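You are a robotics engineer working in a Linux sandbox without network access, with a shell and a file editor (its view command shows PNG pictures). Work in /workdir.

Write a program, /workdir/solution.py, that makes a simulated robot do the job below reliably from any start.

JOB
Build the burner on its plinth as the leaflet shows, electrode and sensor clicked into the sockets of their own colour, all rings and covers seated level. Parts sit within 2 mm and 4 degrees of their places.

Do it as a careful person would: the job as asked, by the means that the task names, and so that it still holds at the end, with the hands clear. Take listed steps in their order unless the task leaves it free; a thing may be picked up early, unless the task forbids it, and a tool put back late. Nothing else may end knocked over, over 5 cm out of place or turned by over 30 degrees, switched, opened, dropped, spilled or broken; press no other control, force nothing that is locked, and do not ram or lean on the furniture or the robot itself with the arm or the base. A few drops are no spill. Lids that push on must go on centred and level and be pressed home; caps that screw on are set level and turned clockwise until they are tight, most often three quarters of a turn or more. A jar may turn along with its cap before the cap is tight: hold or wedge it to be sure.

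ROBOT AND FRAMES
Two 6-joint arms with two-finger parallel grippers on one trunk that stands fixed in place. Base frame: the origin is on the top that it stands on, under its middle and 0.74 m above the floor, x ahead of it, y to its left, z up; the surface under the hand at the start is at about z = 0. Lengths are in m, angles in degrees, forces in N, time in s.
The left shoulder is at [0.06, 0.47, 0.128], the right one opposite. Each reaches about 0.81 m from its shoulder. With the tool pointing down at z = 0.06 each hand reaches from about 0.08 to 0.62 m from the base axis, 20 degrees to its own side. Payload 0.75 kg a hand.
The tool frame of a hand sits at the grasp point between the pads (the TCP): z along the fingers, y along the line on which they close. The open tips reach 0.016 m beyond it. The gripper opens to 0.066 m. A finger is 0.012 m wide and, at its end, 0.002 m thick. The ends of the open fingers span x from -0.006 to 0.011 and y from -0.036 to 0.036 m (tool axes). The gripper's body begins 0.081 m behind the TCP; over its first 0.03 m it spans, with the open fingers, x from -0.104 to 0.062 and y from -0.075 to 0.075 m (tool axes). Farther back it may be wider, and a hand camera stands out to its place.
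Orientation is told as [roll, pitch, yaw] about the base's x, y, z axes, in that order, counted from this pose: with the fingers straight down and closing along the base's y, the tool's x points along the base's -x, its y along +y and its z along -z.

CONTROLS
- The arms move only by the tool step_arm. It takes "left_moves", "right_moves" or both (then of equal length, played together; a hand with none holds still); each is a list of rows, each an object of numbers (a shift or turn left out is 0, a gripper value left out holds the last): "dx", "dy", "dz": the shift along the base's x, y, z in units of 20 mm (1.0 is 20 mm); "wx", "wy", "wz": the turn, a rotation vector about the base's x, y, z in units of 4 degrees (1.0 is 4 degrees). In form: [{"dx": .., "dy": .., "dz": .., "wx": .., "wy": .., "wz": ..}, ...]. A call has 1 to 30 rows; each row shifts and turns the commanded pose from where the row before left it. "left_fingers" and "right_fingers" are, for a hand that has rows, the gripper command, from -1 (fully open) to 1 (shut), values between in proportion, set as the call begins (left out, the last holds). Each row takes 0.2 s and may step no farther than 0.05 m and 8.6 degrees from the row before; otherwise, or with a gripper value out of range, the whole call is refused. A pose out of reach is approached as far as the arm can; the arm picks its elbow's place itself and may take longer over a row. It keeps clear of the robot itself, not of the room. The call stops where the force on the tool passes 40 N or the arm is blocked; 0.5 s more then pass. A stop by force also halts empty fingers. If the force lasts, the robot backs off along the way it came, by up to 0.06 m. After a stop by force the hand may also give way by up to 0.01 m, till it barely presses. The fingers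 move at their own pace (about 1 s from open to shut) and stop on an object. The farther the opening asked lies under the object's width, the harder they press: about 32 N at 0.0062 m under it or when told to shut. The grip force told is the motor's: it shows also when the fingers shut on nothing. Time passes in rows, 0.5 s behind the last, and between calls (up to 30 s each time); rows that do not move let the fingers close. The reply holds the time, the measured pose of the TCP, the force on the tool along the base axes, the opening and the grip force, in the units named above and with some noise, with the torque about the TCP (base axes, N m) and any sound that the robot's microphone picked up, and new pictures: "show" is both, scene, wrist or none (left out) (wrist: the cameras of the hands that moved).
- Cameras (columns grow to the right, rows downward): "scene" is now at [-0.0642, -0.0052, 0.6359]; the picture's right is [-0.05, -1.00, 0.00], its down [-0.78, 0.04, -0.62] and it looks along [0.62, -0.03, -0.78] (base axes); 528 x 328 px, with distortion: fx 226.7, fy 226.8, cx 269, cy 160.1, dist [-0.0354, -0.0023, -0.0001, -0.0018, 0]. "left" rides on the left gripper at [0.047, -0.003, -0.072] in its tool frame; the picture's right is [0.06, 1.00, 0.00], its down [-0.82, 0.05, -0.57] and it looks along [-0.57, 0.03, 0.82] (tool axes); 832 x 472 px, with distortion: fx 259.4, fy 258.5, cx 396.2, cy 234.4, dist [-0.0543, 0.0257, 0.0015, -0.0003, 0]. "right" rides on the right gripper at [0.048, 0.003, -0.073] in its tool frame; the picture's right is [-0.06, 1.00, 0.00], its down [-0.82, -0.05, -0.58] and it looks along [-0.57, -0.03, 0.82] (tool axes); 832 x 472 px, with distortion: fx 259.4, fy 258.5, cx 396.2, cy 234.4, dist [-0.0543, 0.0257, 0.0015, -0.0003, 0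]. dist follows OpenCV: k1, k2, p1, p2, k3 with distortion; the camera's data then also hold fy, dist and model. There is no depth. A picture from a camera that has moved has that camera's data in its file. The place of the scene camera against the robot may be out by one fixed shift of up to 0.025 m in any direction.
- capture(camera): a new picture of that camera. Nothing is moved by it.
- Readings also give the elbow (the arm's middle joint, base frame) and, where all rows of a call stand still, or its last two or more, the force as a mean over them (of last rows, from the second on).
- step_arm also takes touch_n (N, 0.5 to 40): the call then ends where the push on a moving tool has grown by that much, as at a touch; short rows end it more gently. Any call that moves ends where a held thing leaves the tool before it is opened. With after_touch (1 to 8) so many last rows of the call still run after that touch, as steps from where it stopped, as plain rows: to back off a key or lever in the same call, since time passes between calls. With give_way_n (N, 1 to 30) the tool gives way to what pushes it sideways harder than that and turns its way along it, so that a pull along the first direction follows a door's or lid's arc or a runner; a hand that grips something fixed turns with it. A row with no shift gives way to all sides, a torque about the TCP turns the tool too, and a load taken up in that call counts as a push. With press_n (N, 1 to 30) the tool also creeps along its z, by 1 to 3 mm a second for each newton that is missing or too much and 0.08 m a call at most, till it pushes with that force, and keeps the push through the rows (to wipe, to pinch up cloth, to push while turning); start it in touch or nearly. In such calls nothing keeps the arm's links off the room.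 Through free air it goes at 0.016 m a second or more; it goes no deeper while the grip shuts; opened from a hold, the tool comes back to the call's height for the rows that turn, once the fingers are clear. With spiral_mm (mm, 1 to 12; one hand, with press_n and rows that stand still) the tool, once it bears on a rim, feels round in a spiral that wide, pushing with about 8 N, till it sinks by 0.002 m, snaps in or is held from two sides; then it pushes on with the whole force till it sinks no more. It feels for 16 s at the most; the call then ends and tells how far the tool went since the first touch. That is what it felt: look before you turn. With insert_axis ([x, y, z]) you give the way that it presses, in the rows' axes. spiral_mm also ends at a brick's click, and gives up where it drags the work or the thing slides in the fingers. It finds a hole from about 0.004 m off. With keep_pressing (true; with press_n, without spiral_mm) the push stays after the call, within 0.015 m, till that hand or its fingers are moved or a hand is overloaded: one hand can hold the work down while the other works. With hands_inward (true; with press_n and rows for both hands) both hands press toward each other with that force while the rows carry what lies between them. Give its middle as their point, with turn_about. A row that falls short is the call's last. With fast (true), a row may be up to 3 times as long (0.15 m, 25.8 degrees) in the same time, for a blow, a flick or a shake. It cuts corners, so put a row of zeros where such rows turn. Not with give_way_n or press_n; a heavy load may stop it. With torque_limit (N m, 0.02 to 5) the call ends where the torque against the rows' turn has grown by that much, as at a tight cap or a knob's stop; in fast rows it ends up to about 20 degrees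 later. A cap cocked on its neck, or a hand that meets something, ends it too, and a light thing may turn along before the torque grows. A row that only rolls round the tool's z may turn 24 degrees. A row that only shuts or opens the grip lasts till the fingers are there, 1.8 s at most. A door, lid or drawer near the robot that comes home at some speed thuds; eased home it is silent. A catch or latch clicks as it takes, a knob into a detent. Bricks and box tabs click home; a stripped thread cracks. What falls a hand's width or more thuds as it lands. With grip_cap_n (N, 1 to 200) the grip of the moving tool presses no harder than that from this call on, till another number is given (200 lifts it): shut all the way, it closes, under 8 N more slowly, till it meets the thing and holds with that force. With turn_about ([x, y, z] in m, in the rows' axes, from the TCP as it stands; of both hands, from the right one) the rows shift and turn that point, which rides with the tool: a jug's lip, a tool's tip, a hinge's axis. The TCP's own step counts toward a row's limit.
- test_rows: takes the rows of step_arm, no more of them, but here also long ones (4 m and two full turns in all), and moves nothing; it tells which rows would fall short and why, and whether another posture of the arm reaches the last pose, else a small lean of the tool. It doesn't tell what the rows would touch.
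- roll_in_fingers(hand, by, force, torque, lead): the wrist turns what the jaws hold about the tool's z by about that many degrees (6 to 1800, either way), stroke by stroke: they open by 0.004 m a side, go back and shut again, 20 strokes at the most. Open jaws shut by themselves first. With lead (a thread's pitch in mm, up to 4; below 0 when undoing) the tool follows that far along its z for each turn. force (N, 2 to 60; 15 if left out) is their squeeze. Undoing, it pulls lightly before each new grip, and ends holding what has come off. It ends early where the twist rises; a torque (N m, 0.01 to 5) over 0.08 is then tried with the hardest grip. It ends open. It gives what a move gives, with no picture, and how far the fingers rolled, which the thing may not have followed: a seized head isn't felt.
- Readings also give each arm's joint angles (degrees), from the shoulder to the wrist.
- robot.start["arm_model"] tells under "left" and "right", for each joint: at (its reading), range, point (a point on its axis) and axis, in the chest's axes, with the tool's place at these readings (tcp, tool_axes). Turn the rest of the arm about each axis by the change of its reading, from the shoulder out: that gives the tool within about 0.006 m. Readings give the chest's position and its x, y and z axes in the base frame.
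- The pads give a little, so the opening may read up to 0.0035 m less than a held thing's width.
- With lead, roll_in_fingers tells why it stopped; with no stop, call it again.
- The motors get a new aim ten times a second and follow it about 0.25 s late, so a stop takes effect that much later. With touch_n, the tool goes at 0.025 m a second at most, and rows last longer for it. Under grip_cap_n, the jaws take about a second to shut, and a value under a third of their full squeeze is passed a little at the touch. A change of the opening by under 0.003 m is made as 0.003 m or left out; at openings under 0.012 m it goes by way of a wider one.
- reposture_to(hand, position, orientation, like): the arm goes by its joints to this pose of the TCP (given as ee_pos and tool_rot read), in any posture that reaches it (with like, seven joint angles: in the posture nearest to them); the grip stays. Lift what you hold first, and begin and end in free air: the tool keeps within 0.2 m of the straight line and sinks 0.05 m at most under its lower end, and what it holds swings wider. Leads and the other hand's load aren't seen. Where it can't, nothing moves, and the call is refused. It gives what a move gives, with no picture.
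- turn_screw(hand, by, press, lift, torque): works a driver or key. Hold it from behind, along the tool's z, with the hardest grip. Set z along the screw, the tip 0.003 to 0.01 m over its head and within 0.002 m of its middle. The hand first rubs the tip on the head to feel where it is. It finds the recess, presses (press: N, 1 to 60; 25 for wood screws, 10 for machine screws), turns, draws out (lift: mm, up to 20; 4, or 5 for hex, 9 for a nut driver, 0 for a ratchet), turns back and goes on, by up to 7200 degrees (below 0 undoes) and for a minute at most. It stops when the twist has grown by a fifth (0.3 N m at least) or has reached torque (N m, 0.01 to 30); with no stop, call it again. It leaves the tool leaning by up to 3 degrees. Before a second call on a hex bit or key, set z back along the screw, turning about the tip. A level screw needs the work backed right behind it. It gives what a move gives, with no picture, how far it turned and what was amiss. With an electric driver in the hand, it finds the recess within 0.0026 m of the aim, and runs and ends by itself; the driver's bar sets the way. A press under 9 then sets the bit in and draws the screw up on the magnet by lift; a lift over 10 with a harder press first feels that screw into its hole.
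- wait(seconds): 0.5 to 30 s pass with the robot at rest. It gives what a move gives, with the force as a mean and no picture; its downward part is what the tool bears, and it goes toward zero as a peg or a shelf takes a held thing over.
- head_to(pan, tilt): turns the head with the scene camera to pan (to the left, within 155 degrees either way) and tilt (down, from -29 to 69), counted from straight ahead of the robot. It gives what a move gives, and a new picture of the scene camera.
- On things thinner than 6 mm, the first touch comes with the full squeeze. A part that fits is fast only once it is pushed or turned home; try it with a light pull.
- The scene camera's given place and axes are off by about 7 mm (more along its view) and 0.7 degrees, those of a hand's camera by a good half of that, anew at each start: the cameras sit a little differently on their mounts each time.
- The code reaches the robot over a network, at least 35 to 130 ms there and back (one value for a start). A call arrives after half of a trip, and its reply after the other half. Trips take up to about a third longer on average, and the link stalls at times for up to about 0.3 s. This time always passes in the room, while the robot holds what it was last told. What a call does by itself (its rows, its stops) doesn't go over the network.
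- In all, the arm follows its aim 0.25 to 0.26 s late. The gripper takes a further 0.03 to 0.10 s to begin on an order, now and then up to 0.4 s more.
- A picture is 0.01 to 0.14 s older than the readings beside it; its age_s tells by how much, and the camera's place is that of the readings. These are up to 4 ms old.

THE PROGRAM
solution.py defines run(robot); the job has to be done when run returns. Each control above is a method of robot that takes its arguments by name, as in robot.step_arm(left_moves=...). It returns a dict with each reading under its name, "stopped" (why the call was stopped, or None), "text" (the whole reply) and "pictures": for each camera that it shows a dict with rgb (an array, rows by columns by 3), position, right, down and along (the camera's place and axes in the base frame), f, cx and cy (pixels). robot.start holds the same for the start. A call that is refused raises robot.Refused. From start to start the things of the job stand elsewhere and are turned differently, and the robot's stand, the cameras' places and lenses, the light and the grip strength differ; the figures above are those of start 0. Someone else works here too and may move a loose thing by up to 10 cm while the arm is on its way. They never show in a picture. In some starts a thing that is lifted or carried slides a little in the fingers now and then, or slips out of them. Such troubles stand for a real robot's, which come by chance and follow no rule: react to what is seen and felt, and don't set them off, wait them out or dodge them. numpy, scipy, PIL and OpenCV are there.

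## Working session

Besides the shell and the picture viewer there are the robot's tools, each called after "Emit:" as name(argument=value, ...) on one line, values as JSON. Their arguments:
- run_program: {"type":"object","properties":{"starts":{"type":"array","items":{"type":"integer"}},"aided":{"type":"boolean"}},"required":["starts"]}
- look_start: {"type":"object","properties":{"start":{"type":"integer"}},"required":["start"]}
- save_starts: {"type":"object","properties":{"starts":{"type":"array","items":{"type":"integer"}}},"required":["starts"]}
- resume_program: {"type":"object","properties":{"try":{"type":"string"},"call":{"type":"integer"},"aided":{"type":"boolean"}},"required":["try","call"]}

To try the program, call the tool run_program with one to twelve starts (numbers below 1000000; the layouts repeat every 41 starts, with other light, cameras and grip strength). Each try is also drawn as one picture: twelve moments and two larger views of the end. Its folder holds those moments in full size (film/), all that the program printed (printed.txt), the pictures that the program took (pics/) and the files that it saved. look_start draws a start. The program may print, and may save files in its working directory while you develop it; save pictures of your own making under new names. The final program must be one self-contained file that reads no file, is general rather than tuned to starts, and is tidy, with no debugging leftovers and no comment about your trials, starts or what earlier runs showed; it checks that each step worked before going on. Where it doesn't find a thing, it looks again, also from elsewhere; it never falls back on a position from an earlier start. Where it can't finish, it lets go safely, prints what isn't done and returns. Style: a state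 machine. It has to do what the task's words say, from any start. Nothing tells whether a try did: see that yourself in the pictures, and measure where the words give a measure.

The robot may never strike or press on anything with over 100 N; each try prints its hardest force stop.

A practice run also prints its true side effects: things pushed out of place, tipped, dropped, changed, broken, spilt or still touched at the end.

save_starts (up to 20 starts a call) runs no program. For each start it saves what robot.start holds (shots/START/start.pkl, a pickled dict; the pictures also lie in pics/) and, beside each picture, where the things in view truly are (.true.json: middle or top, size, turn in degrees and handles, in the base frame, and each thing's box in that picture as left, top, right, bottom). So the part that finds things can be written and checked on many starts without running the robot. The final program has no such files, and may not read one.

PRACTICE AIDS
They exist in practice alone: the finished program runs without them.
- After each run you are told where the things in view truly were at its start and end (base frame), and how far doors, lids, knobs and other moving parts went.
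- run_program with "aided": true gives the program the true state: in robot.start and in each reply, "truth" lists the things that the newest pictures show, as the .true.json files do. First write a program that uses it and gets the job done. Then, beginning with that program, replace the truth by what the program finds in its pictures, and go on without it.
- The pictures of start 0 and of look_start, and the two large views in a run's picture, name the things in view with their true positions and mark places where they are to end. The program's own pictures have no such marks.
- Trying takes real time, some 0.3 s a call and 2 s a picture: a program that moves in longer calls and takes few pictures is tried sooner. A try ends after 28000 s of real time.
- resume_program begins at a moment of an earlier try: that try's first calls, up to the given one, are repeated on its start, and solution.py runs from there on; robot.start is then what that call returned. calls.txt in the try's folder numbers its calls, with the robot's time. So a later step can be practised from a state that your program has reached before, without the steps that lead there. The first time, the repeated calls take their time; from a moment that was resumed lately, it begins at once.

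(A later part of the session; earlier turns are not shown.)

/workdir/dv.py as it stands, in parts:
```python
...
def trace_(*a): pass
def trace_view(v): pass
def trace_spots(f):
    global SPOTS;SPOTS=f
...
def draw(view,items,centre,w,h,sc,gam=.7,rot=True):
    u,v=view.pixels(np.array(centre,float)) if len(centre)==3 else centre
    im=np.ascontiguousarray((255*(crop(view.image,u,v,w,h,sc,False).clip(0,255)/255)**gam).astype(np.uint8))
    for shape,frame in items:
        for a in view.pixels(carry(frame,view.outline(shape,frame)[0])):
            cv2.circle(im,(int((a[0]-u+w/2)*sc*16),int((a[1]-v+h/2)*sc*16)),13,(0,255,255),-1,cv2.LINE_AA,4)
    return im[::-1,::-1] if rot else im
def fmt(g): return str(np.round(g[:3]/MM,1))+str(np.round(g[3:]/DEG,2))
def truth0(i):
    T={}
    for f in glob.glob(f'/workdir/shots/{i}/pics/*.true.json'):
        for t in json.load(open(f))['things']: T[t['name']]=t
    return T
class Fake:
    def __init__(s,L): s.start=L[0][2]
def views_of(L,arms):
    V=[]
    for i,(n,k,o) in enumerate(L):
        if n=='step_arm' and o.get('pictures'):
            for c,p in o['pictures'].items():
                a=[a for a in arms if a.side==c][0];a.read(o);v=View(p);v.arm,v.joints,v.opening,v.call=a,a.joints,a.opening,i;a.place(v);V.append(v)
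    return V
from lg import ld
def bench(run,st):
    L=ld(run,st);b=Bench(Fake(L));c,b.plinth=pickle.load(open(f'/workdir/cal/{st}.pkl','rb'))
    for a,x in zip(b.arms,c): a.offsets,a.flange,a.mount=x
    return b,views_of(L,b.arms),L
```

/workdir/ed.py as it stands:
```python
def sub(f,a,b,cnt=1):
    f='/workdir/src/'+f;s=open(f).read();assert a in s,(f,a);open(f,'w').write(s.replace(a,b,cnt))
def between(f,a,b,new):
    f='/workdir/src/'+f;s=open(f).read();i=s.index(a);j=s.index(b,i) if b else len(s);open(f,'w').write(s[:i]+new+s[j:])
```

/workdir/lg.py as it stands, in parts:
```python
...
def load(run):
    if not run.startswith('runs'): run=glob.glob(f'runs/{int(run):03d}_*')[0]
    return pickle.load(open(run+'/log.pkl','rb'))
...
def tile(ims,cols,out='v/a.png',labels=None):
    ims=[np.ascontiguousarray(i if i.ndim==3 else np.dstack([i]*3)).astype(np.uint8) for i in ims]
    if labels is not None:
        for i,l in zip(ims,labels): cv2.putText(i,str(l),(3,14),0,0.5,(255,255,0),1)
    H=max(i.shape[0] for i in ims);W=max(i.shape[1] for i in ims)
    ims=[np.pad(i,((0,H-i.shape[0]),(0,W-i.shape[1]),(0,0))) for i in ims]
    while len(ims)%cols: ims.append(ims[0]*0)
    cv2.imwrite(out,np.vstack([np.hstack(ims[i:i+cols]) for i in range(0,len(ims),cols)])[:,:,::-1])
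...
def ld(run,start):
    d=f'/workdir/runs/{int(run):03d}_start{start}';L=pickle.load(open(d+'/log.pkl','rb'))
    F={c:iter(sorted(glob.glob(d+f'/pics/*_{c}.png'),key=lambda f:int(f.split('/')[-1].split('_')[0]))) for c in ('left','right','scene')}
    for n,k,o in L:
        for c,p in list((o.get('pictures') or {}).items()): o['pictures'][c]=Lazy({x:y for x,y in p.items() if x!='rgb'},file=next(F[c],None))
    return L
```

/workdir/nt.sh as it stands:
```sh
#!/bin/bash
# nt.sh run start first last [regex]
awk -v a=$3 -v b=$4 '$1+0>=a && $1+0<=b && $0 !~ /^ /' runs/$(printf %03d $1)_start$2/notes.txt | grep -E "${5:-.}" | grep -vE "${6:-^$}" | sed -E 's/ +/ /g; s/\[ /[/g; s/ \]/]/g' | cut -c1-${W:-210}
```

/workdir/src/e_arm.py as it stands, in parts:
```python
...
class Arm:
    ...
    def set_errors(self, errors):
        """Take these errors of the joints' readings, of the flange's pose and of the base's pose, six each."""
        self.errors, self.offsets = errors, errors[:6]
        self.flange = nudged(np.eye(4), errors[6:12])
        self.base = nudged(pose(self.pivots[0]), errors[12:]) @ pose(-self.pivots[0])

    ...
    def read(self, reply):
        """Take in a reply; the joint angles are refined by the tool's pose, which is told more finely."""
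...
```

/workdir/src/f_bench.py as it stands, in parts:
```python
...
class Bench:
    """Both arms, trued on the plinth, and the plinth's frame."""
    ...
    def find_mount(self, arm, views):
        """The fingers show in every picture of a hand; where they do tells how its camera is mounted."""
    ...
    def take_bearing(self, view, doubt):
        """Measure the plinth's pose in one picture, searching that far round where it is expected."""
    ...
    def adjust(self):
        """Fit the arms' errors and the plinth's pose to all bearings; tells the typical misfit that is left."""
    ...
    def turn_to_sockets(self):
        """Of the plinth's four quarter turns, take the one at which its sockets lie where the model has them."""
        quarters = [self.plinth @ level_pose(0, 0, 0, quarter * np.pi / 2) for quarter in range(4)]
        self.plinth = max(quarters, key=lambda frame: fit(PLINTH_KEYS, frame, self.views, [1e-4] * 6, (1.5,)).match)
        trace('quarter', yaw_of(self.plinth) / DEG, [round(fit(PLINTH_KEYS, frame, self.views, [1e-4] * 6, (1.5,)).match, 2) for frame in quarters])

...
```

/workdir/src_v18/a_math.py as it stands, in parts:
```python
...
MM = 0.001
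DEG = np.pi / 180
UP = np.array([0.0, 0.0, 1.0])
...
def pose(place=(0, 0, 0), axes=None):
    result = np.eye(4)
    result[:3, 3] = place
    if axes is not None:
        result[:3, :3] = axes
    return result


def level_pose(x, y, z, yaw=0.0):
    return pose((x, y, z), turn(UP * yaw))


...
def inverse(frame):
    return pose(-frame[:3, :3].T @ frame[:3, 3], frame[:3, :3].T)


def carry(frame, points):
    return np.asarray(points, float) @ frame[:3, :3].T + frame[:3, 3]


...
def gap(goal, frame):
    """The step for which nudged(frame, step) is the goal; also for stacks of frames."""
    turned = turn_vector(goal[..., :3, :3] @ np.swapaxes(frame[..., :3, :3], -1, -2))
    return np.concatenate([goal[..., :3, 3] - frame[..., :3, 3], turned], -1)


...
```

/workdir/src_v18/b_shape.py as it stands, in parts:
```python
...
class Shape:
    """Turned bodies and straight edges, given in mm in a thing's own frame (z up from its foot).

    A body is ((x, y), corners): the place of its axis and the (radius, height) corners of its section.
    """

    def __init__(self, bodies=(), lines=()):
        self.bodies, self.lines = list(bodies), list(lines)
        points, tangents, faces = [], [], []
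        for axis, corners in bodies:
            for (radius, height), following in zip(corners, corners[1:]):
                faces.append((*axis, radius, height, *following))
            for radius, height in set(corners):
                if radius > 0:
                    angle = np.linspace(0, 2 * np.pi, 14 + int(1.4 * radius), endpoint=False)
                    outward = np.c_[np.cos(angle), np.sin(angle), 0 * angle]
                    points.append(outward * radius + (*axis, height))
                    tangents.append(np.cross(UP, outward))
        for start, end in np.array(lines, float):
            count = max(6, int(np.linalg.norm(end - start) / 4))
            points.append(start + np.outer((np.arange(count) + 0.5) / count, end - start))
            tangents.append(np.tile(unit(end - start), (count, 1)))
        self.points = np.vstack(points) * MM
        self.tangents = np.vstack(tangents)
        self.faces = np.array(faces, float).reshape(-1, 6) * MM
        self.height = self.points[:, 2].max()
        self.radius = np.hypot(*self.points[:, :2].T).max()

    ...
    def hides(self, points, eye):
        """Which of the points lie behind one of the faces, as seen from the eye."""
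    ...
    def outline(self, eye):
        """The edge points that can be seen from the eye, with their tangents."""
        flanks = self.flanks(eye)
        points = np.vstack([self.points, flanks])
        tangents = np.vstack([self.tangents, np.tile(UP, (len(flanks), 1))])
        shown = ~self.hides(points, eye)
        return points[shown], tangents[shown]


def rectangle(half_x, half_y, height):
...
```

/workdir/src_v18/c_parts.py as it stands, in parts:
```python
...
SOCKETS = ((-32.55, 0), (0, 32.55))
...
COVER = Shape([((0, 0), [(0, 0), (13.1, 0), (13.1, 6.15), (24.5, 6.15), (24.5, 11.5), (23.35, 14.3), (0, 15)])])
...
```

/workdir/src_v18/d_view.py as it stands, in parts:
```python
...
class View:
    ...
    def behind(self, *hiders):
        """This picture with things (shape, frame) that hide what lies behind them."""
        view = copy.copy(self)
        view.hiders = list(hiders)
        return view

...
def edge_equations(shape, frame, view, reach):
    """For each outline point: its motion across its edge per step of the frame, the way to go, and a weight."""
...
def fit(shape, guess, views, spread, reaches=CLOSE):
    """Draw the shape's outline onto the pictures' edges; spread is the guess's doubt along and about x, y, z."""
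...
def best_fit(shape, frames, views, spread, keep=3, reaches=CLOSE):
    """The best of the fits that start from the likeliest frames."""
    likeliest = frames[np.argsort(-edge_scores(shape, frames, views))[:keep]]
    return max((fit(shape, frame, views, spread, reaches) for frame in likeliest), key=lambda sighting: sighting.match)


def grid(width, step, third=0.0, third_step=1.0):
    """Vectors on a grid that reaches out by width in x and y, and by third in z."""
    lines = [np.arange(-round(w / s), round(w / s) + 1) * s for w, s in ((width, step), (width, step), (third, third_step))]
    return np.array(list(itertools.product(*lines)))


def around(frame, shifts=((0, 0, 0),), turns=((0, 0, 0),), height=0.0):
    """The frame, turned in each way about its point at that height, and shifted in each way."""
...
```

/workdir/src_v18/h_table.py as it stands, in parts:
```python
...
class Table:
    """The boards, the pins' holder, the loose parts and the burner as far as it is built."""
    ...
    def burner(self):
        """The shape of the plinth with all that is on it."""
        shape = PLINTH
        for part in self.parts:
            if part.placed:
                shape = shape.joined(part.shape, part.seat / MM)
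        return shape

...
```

View /workdir/v/a.png

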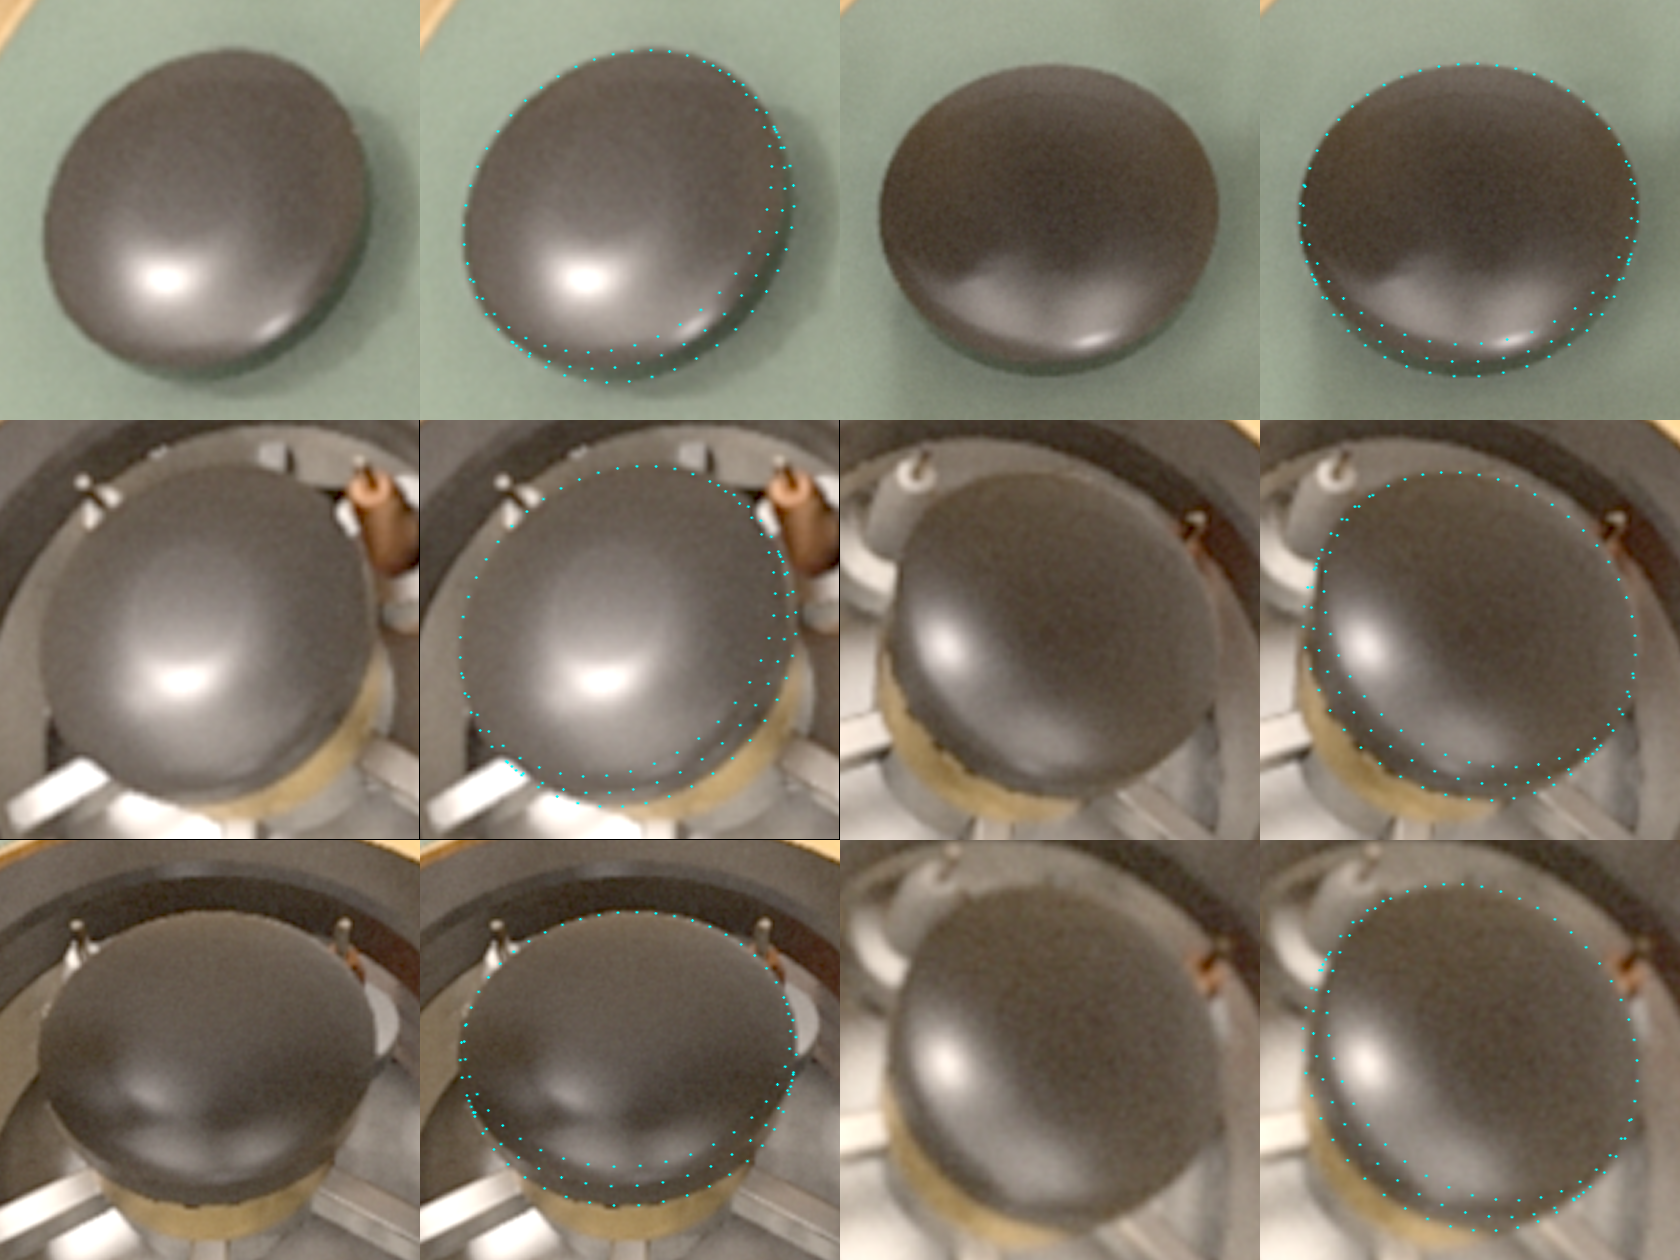

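```bash
cd /workdir && cat > p2.py <<'EOF'
from ed import *
sub('b_shape.py','''    A body is ((x, y), corners): the place of its axis and the (radius, height) corners of its section.
''','''    A body is ((x, y), corners): the place of its axis and the (radius, height) corners of its section.
    A smooth shape shows no edges but its contour.
''')
sub('b_shape.py','''    def __init__(self, bodies=(), lines=()):
        self.bodies, self.lines = list(bodies), list(lines)''','''    def __init__(self, bodies=(), lines=(), smooth=False):
        self.bodies, self.lines, self.smooth = list(bodies), list(lines), smooth''')
sub('b_shape.py','''        shown = ~self.hides(points, eye)
''','''        shown = ~self.hides(points, eye)
        if self.smooth:
            shown &= ~self.hides(points, 2 * points - eye)
''')
EOF
python3 p2.py; cat > t25.py <<'EOF'
# calibrate old runs with the new model and store the benches' values
from dv import *
for spec in sys.argv[1:]:
    run,st=map(int,spec.split(':'));L=ld(run,st)[:75];b=Bench(Fake(L));V=views_of(L,b.arms);T=truth0(st)
    pl=T['burner plinth'];cal=[v for v in V if v.frame[2,3]<.34 and abs(v.frame[1,3]-pl['centre'][1])<.2 and v.call<44]
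    b.plinth=level_pose(*pl['centre'][:2],0,0);t=time.time()
    for a in b.arms:
        own=[v for v in cal if v.arm is a];b.find_mount(a,own)
        for grp,doubt in ((own[:2],.06),(own[2:],.025)):
            b.views+=grp
            for v in grp: b.take_bearing(v,doubt)
            m=b.adjust()
    b.views=list(b.bearings);b.turn_to_sockets()
    print(spec,len(b.views),round(m/MM,2),np.round((b.plinth[:2,3]-pl['centre'][:2])/MM,1),round(time.time()-t),*[f'{np.round(a.offsets/DEG,1)}{fmt(a.errors[12:])}' for a in b.arms],flush=True)
    pickle.dump(([(a.errors,a.mount) for a in b.arms],b.plinth),open(f'cal/{run}_{st}.pkl','wb'))
EOF
python3 - <<'EOF'
s=open('/workdir/dv.py').read()
s=s[:s.index('def bench(')]+'''def bench(run,st,first=0,last=10**6):
    L=ld(run,st);b=Bench(Fake(L))
    f=f'/workdir/runs/{run:03d}_start{st}/cal.pkl'
    c,b.plinth=pickle.load(open(f if os.path.exists(f) else f'/workdir/cal/{run}_{st}.pkl','rb'))
    for a,x in zip(b.arms,c): a.set_errors(x[0]);a.mount=x[1]
    return b,views_of(L,b.arms,first,last),L
'''
s=s.replace("def views_of(L,arms):","def views_of(L,arms,first=0,last=10**6):").replace("if n=='step_arm' and o.get('pictures'):","if n=='step_arm' and o.get('pictures') and first<=i<=last:")
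s=s.replace("def trace_view(v): pass","def trace_view(v): pass\ndef trace_keep(*a): pass")
open('/workdir/dv.py','w').write(s)
EOF
(python3 t25.py 18:0 18:6 & python3 t25.py 18:14 18:34; wait); grep -c . runs/018_start*/notes.txt;  W=200 ./nt.sh 18 6 740 830 'inspect|last look|TROUB|verify' ; W=200 ./nt.sh 18 34 760 900 'inspect|last look|TROUB|verify'
```

```text
18:14 11 0.28 [ 2.4 -2.7] 9 [-0.2 -0.2  0.3  1.4 -1.2 -0.4][ 1.9 -1.1 -0.3][-0.09 -0.01  0.  ] [ 0.3 -0.  -0.  -2.4 -0.6  3.9][-1.9  1.1  0.2][-0.16  0.14  0.  ]
18:0 12 0.26 [-4.2  5.6] 10 [-0.3  0.5 -0.9 -1.8  4.  -0.9][ 0.5  2.4 -0.1][0.59 0.08 0.  ] [-0.2 -0.2 -0.2  3.9 -1.  -0.3][-0.6 -2.4  0.1][ 0.32  0.41 -0.  ]
18:34 12 0.25 [ 0.2 -0.3] 9 [-0.8 -0.1  0.2  1.7  1.9  0.9][ 4.3  0.4 -0.2][-0.21  0.2   0.01] [ 0.5  0.4 -0.7 -1.1 -0.9 -0.8][-4.3 -0.4 -0.9][-0.11 -0.06  0.01]
18:6 12 0.31 [ 6.6 -2.5] 9 [-0.9  0.4 -1.1  4.2 -2.4  1.8][-0.9  5.8 -0.4][0.06 0.04 0.01] [-1.3 -0.3  0.2  3.6 -1.3 -1.1][ 0.9 -5.8  0.5][ 0.19  0.09 -0.02]
runs/018_start0/notes.txt:520
runs/018_start14/notes.txt:843
runs/018_start34/notes.txt:791
runs/018_start6/notes.txt:874
779 1179.3 == verify brass crown
785 1184.6 verify 0.45 [0.72 0.47] [-0.2 0.2 0.8][-0.73 -1.97 0.03]
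785 1184.6 == inspect black cover
792 1192.6 inspect 0.52 [0.53 0.22] [-0.885 0.361 1.104] [0.179 -0.29 0.001] 14.1
797 1202.3 last look 0.45 [0.35 0.34] [0.5 0.3 0.1][0.2 -0.47 0.06]
823 1236.7 == verify black cover
829 1242.3 verify 0.33 [0.41 0.24] [0.4 -2.2 -0.5][-4.28 0.25 0.04]
766 1031.0 inspect 0.53 [0.64 0.23] [-0.165 0.642 -0.202] [0.156 -0.268 0.001] 0.6
771 1037.6 last look 0.49 [0.39 0.24] [-0.2 -0. -0.][-0.8 0.72 0.]
832 1111.2 == verify black cover
838 1116.8 verify 0.47 [0.43 0.21] [0.7 -0.7 -0.6][-2.75 -1.38 -0.02]
843 1123.2 last look 0.37 [0.4 0.21] [-0.3 0.3 0.3][0.29 -0.62 -0.]
882 1170.2 == verify black cover
888 1175.8 verify 0.48 [0.42 0.22] [1.1 -0.1 -0.6][-1.85 -1.48 0.]
```

```bash
cd /workdir && cat > t26.py <<'EOF'
from dv import *
items=[]
for st,calls,place in ((14,(653,656,661),(.293,-.322,.012)),(34,(763,766,771),(.156,-.268,0.0))):
    b,V,L=bench(18,st,calls[0]-3,calls[-1])
    for v in V:
        f=best_fit(COVER,around(pose(place),grid(12*MM,1.5*MM,2*MM,2*MM)),[v],[3*MM]*3+[.01*DEG]*3).frame;items.append([v,f]);print(st,v.call,f[:3,3])
def mk(p): return Shape([((0,0),[(0,0),(13.1,0),(13.1,6.15),(24.5-p[4],6.15),(24.5,6.15+p[4]),(24.5,p[0]),(p[1],p[2]),(0,p[3])])],smooth=True)
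p=np.array([11.5,23.35,14.3,15,0.])
def score(p):
    sh=mk(p);tot=0
    for it in items:
        s=fit(sh,it[1],[it[0]],[3*MM]*3+[.3*DEG]*3,(2,1.5));r,o,w=edge_equations(sh,s.frame,it[0],1.5);tot+=np.sum(w*np.minimum(o*o,1))/w.sum()
    return np.sqrt(tot/len(items))
for rnd in range(3):
    for i,st in ((0,.5),(1,.5),(2,.4),(4,.3)):
        c=[(score(p+np.eye(5)[i]*st*k),k) for k in (-2,-1,0,1,2) if (p+np.eye(5)[i]*st*k)[4]>=0];k=min(c)[1];p=p+np.eye(5)[i]*st*k;print(i,np.round([x for x,_ in c],3),p)
    for it in items: it[1]=fit(mk(p),it[1],[it[0]],[3*MM]*3+[.01*DEG]*3).frame
print([np.round(it[1][:3,3]/MM,1) for it in items])
ims=[draw(v,[(mk(p),f)],carry(f,UP*.01),140,140,3.5) for v,f in items];tile(ims,3)
EOF
time python3 t26.py
```

```text
14 650 [ 0.28 -0.33  0.01]
14 653 [ 0.29 -0.32  0.01]
14 656 [ 0.29 -0.32  0.01]
14 661 [ 0.29 -0.32  0.01]
34 762 [ 0.15 -0.27  0.  ]
34 766 [ 0.15 -0.27  0.  ]
34 771 [ 0.15 -0.27  0.  ]
0 [nan nan nan nan nan] [10.5  23.35 14.3  15.    0.  ]
1 [nan nan nan nan nan] [10.5  22.35 14.3  15.    0.  ]
2 [nan nan nan nan nan] [10.5  22.35 13.5  15.    0.  ]
4 [nan nan nan] [10.5  22.35 13.5  15.    0.  ]
0 [nan nan nan nan nan] [ 9.5  22.35 13.5  15.    0.  ]
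1 [nan nan nan nan nan] [ 9.5  21.35 13.5  15.    0.  ]
2 [nan nan nan nan nan] [ 9.5  21.35 12.7  15.    0.  ]
4 [nan nan nan] [ 9.5  21.35 12.7  15.    0.  ]
0 [nan nan nan nan nan] [ 8.5  21.35 12.7  15.    0.  ]
1 [nan nan nan nan nan] [ 8.5  20.35 12.7  15.    0.  ]
2 [nan nan nan nan nan] [ 8.5  20.35 11.9  15.    0.  ]
4 [nan nan nan] [ 8.5  20.35 11.9  15.    0.  ]
[array([ 281., -334.,   10.]), array([ 291.2, -325.1,   17.2]), array([ 290. , -323.4,   17.4]), array([ 291.1, -323.9,   16.6]), array([ 153.3, -268.3,    2.9]), array([ 153.5, -268.8,    3.8]), array([ 152.2, -269.7,    5.7])]/workdir/t26.py:12: RuntimeWarning: invalid value encountered in scalar divide
  s=fit(sh,it[1],[it[0]],[3*MM]*3+[.3*DEG]*3,(2,1.5));r,o,w=edge_equations(sh,s.frame,it[0],1.5);tot+=np.sum(w*np.minimum(o*o,1))/w.sum()

real	0m2.024s
user	0m2.094s
sys	0m0.096s
```

```bash
cd /workdir && sed -i 's/calls\[0\]-3,/calls[0]-1,/' t26.py && time python3 t26.py
```

```text
14 653 [ 0.29 -0.32  0.01]
14 656 [ 0.29 -0.32  0.01]
14 661 [ 0.29 -0.32  0.01]
34 762 [ 0.15 -0.27  0.  ]
34 766 [ 0.15 -0.27  0.  ]
34 771 [ 0.15 -0.27  0.  ]
0 [0.43 0.41 0.37 0.32 0.25] [12.5  23.35 14.3  15.    0.  ]
1 [0.21 0.21 0.25 0.34 0.36] [12.5  22.35 14.3  15.    0.  ]
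2 [0.21 0.21 0.21 0.21 0.21] [12.5  22.35 13.5  15.    0.  ]
4 [0.21 0.2  0.23] [12.5  22.35 13.5  15.    0.3 ]
0 [0.27 0.24 0.21 0.22 0.23] [12.5  22.35 13.5  15.    0.3 ]
1 [0.21 0.21 0.21 0.21 0.21] [12.5  21.35 13.5  15.    0.3 ]
2 [0.21 0.21 0.21 0.21 0.21] [12.5  21.35 12.7  15.    0.3 ]
4 [0.21 0.21 0.23 0.24] [12.5  21.35 12.7  15.    0.3 ]
0 [0.27 0.24 0.21 0.21 0.23] [12.5  21.35 12.7  15.    0.3 ]
1 [0.21 0.21 0.21 0.21 0.21] [12.5  20.35 12.7  15.    0.3 ]
2 [0.21 0.21 0.21 0.21 0.21] [12.5  20.35 11.9  15.    0.3 ]
4 [0.21 0.21 0.23 0.24] [12.5  20.35 11.9  15.    0.3 ]
[array([ 292.1, -323.3,   11.2]), array([ 292.3, -323.3,   11.1]), array([ 292. , -323.4,   11.6]), array([ 153.4, -269.1,   -0.2]), array([ 153.5, -268.8,   -0.2]), array([ 153.2, -268.7,    0.4])]
real	0m1.936s
user	0m2.014s
sys	0m0.088s
```

View /workdir/v/a.png

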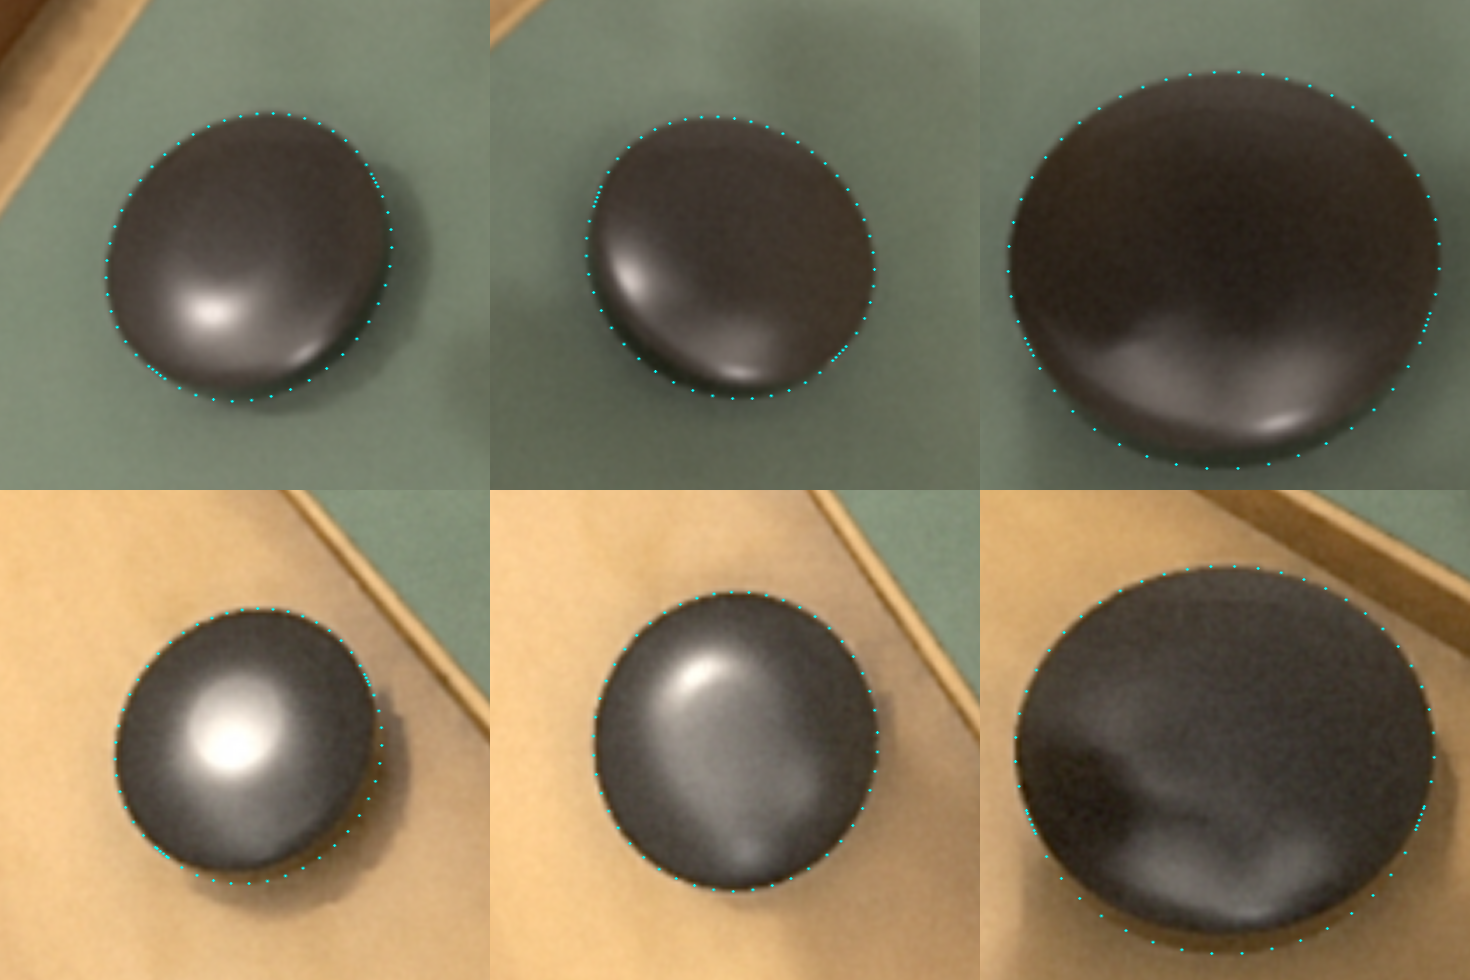

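```bash
cd /workdir && cat > t27.py <<'EOF'
from dv import *
sec=[(0,0),(13.1,0),(13.1,6.3),(24.5,6.3),(24.5,12.6),(0,15)]
M={'old':COVER,'A':Shape([((0,0),sec)],smooth=True),'B':Shape([((0,0),sec)])}
for st,calls in ((14,(706,754,796,839,909)),(6,(829,)),(34,(838,888))):
  for c in calls:
    b,V,L=bench(18,st,c-4,c);tb=Table(b);tb.assign_sockets=None
    for p,s in zip(tb.parts,SOCKETS): p.seat[:2]=np.array(s)*MM
    for p in tb.parts[:4]: p.placed=True
    top=[(p.shape,b.plinth@pose(p.seat)) for p in tb.parts[4:]]
    P=best_fit(tb.burner(),around(b.plinth,grid(12*MM,1.5*MM),grid(0,1,4*DEG,DEG)),[v.behind(*top) for v in V],[3*MM,3*MM,MM]+[.5*DEG]*3,2).frame
    top=[(p.shape,P@pose(p.seat)) for p in tb.parts[4:]];s=fit(tb.burner(),P,[v.behind(*top) for v in V],[3*MM,3*MM,MM]+[.5*DEG]*3);P=s.frame
    seat=P@pose(tb.parts[7].seat);out=[]
    for n,sh in M.items():
        jolts=around(seat,grid(3*MM,1.5*MM,3*MM,1.5*MM),grid(6*DEG,3*DEG))
        x=best_fit(sh,jolts,V,[2*MM]*3+[3*DEG]*3);y=fit(sh,seat,V,[2*MM,2*MM,.3*MM]+[.2*DEG]*3)
        out.append(f'{n} {x.match:.2f}{fmt(gap(inverse(P)@x.frame,inverse(P)@seat))} lvl {y.match:.2f}{np.round(gap(inverse(P)@y.frame,inverse(P)@seat)[:3]/MM,1)}')
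    print(st,c,round(s.match,2),*['\n    '+' '.join(o.split()) for o in out])
EOF
time python3 t27.py
```

```text
14 706 0.58 
    old 0.41[ 0.9 -0.6 -0.7][-3.53 -1.59 -0.03] lvl 0.35[ 0.6 0.1 -0. ] 
    A 0.59[ 0.5 -0.2 -1.2][-1.87 -0.58 0. ] lvl 0.45[ 0.7 0.1 -0.2] 
    B 0.54[ 0.5 -0.2 -1.3][-1.79 -0.11 0.03] lvl 0.42[ 0.7 0.1 -0.2]
14 754 0.58 
    old 0.40[ 0.6 -0.7 -0.7][-3.33 -1.8 -0. ] lvl 0.37[ 0.3 0.1 -0.1] 
    A 0.60[ 0.3 -0.3 -1.1][-2.1 -0.53 0.01] lvl 0.50[ 0.4 0.1 -0.2] 
    B 0.53[ 0.2 -0.3 -1.2][-2.04 -0.13 0.04] lvl 0.46[ 0.4 0. -0.2]
14 796 0.58 
    old 0.37[ 0.5 0.3 -0.7][-2.8 -1.48 0.03] lvl 0.32[ 0.3 0.8 -0. ] 
    A 0.56[ 0.3 0.5 -1. ][-1.49 -1.28 -0.02] lvl 0.42[ 0.3 0.7 -0.2] 
    B 0.52[ 0.2 0.5 -1.1][-1.42 -0.71 0.01] lvl 0.41[ 0.3 0.7 -0.3]
14 839 0.59 
    old 0.41[ 0.6 -0.7 -0.9][-1.84 -1.32 0. ] lvl 0.37[ 0.5 -0.5 -0.1] 
    A 0.60[ 0.4 -0.7 -1.2][-1.81 -0.54 0. ] lvl 0.48[ 0.5 -0.4 -0.2] 
    B 0.54[ 0.4 -0.7 -1.2][-1.7 -0.26 0.04] lvl 0.45[ 0.5 -0.5 -0.3]
14 909 0.59 
    old 0.43[ 0.7 -1.9 -0.6][-2.81 -1.04 0.02] lvl 0.38[ 0.5 -1.3 -0. ] 
    A 0.63[ 0.4 -1.7 -1. ][-2.37 -0.38 0. ] lvl 0.51[ 0.6 -1.3 -0.2] 
    B 0.55[ 0.4 -1.7 -1. ][-2.5 -0.05 0.05] lvl 0.48[ 0.6 -1.3 -0.2]
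6 829 0.56 
    old 0.35[ 0.6 -2.3 -0.9][-3.66 0.6 0.05] lvl 0.30[ 0.9 -1.8 -0. ] 
    A 0.56[ 1.1 -2.2 -0.9][-2.84 -1.7 0.01] lvl 0.36[ 0.9 -1.7 -0.1] 
    B 0.37[-0.3 -1.3 -3.4][ 2.67 5.98 -0.07] lvl 0.32[ 0.9 -1.8 -0.1]
34 838 0.58 
    old 0.47[ 1.5 -1.2 -0.8][-1.74 -1.24 -0.01] lvl 0.44[ 1.3 -0.9 -0.1] 
    A 0.69[ 1.4 -1.1 -1. ][-1.26 -1.15 0. ] lvl 0.56[ 1.3 -0.9 -0.3] 
    B 0.62[ 1.3 -1. -1.1][-0.99 -0.75 0. ] lvl 0.52[ 1.3 -0.9 -0.3]
34 888 0.58 
    old 0.46[ 1.8 -0.9 -0.8][-2.04 -0.66 0.03] lvl 0.42[ 1.8 -0.6 -0.2] 
    A 0.65[ 1.6 -0.6 -1.3][-0.65 0.09 -0. ] lvl 0.48[ 1.8 -0.6 -0.4] 
    B 0.61[ 1.5 -0.6 -1.4][-0.38 0.4 -0.01] lvl 0.47[ 1.9 -0.6 -0.4]
real	0m7.177s
user	0m6.912s
sys	0m0.443s
```

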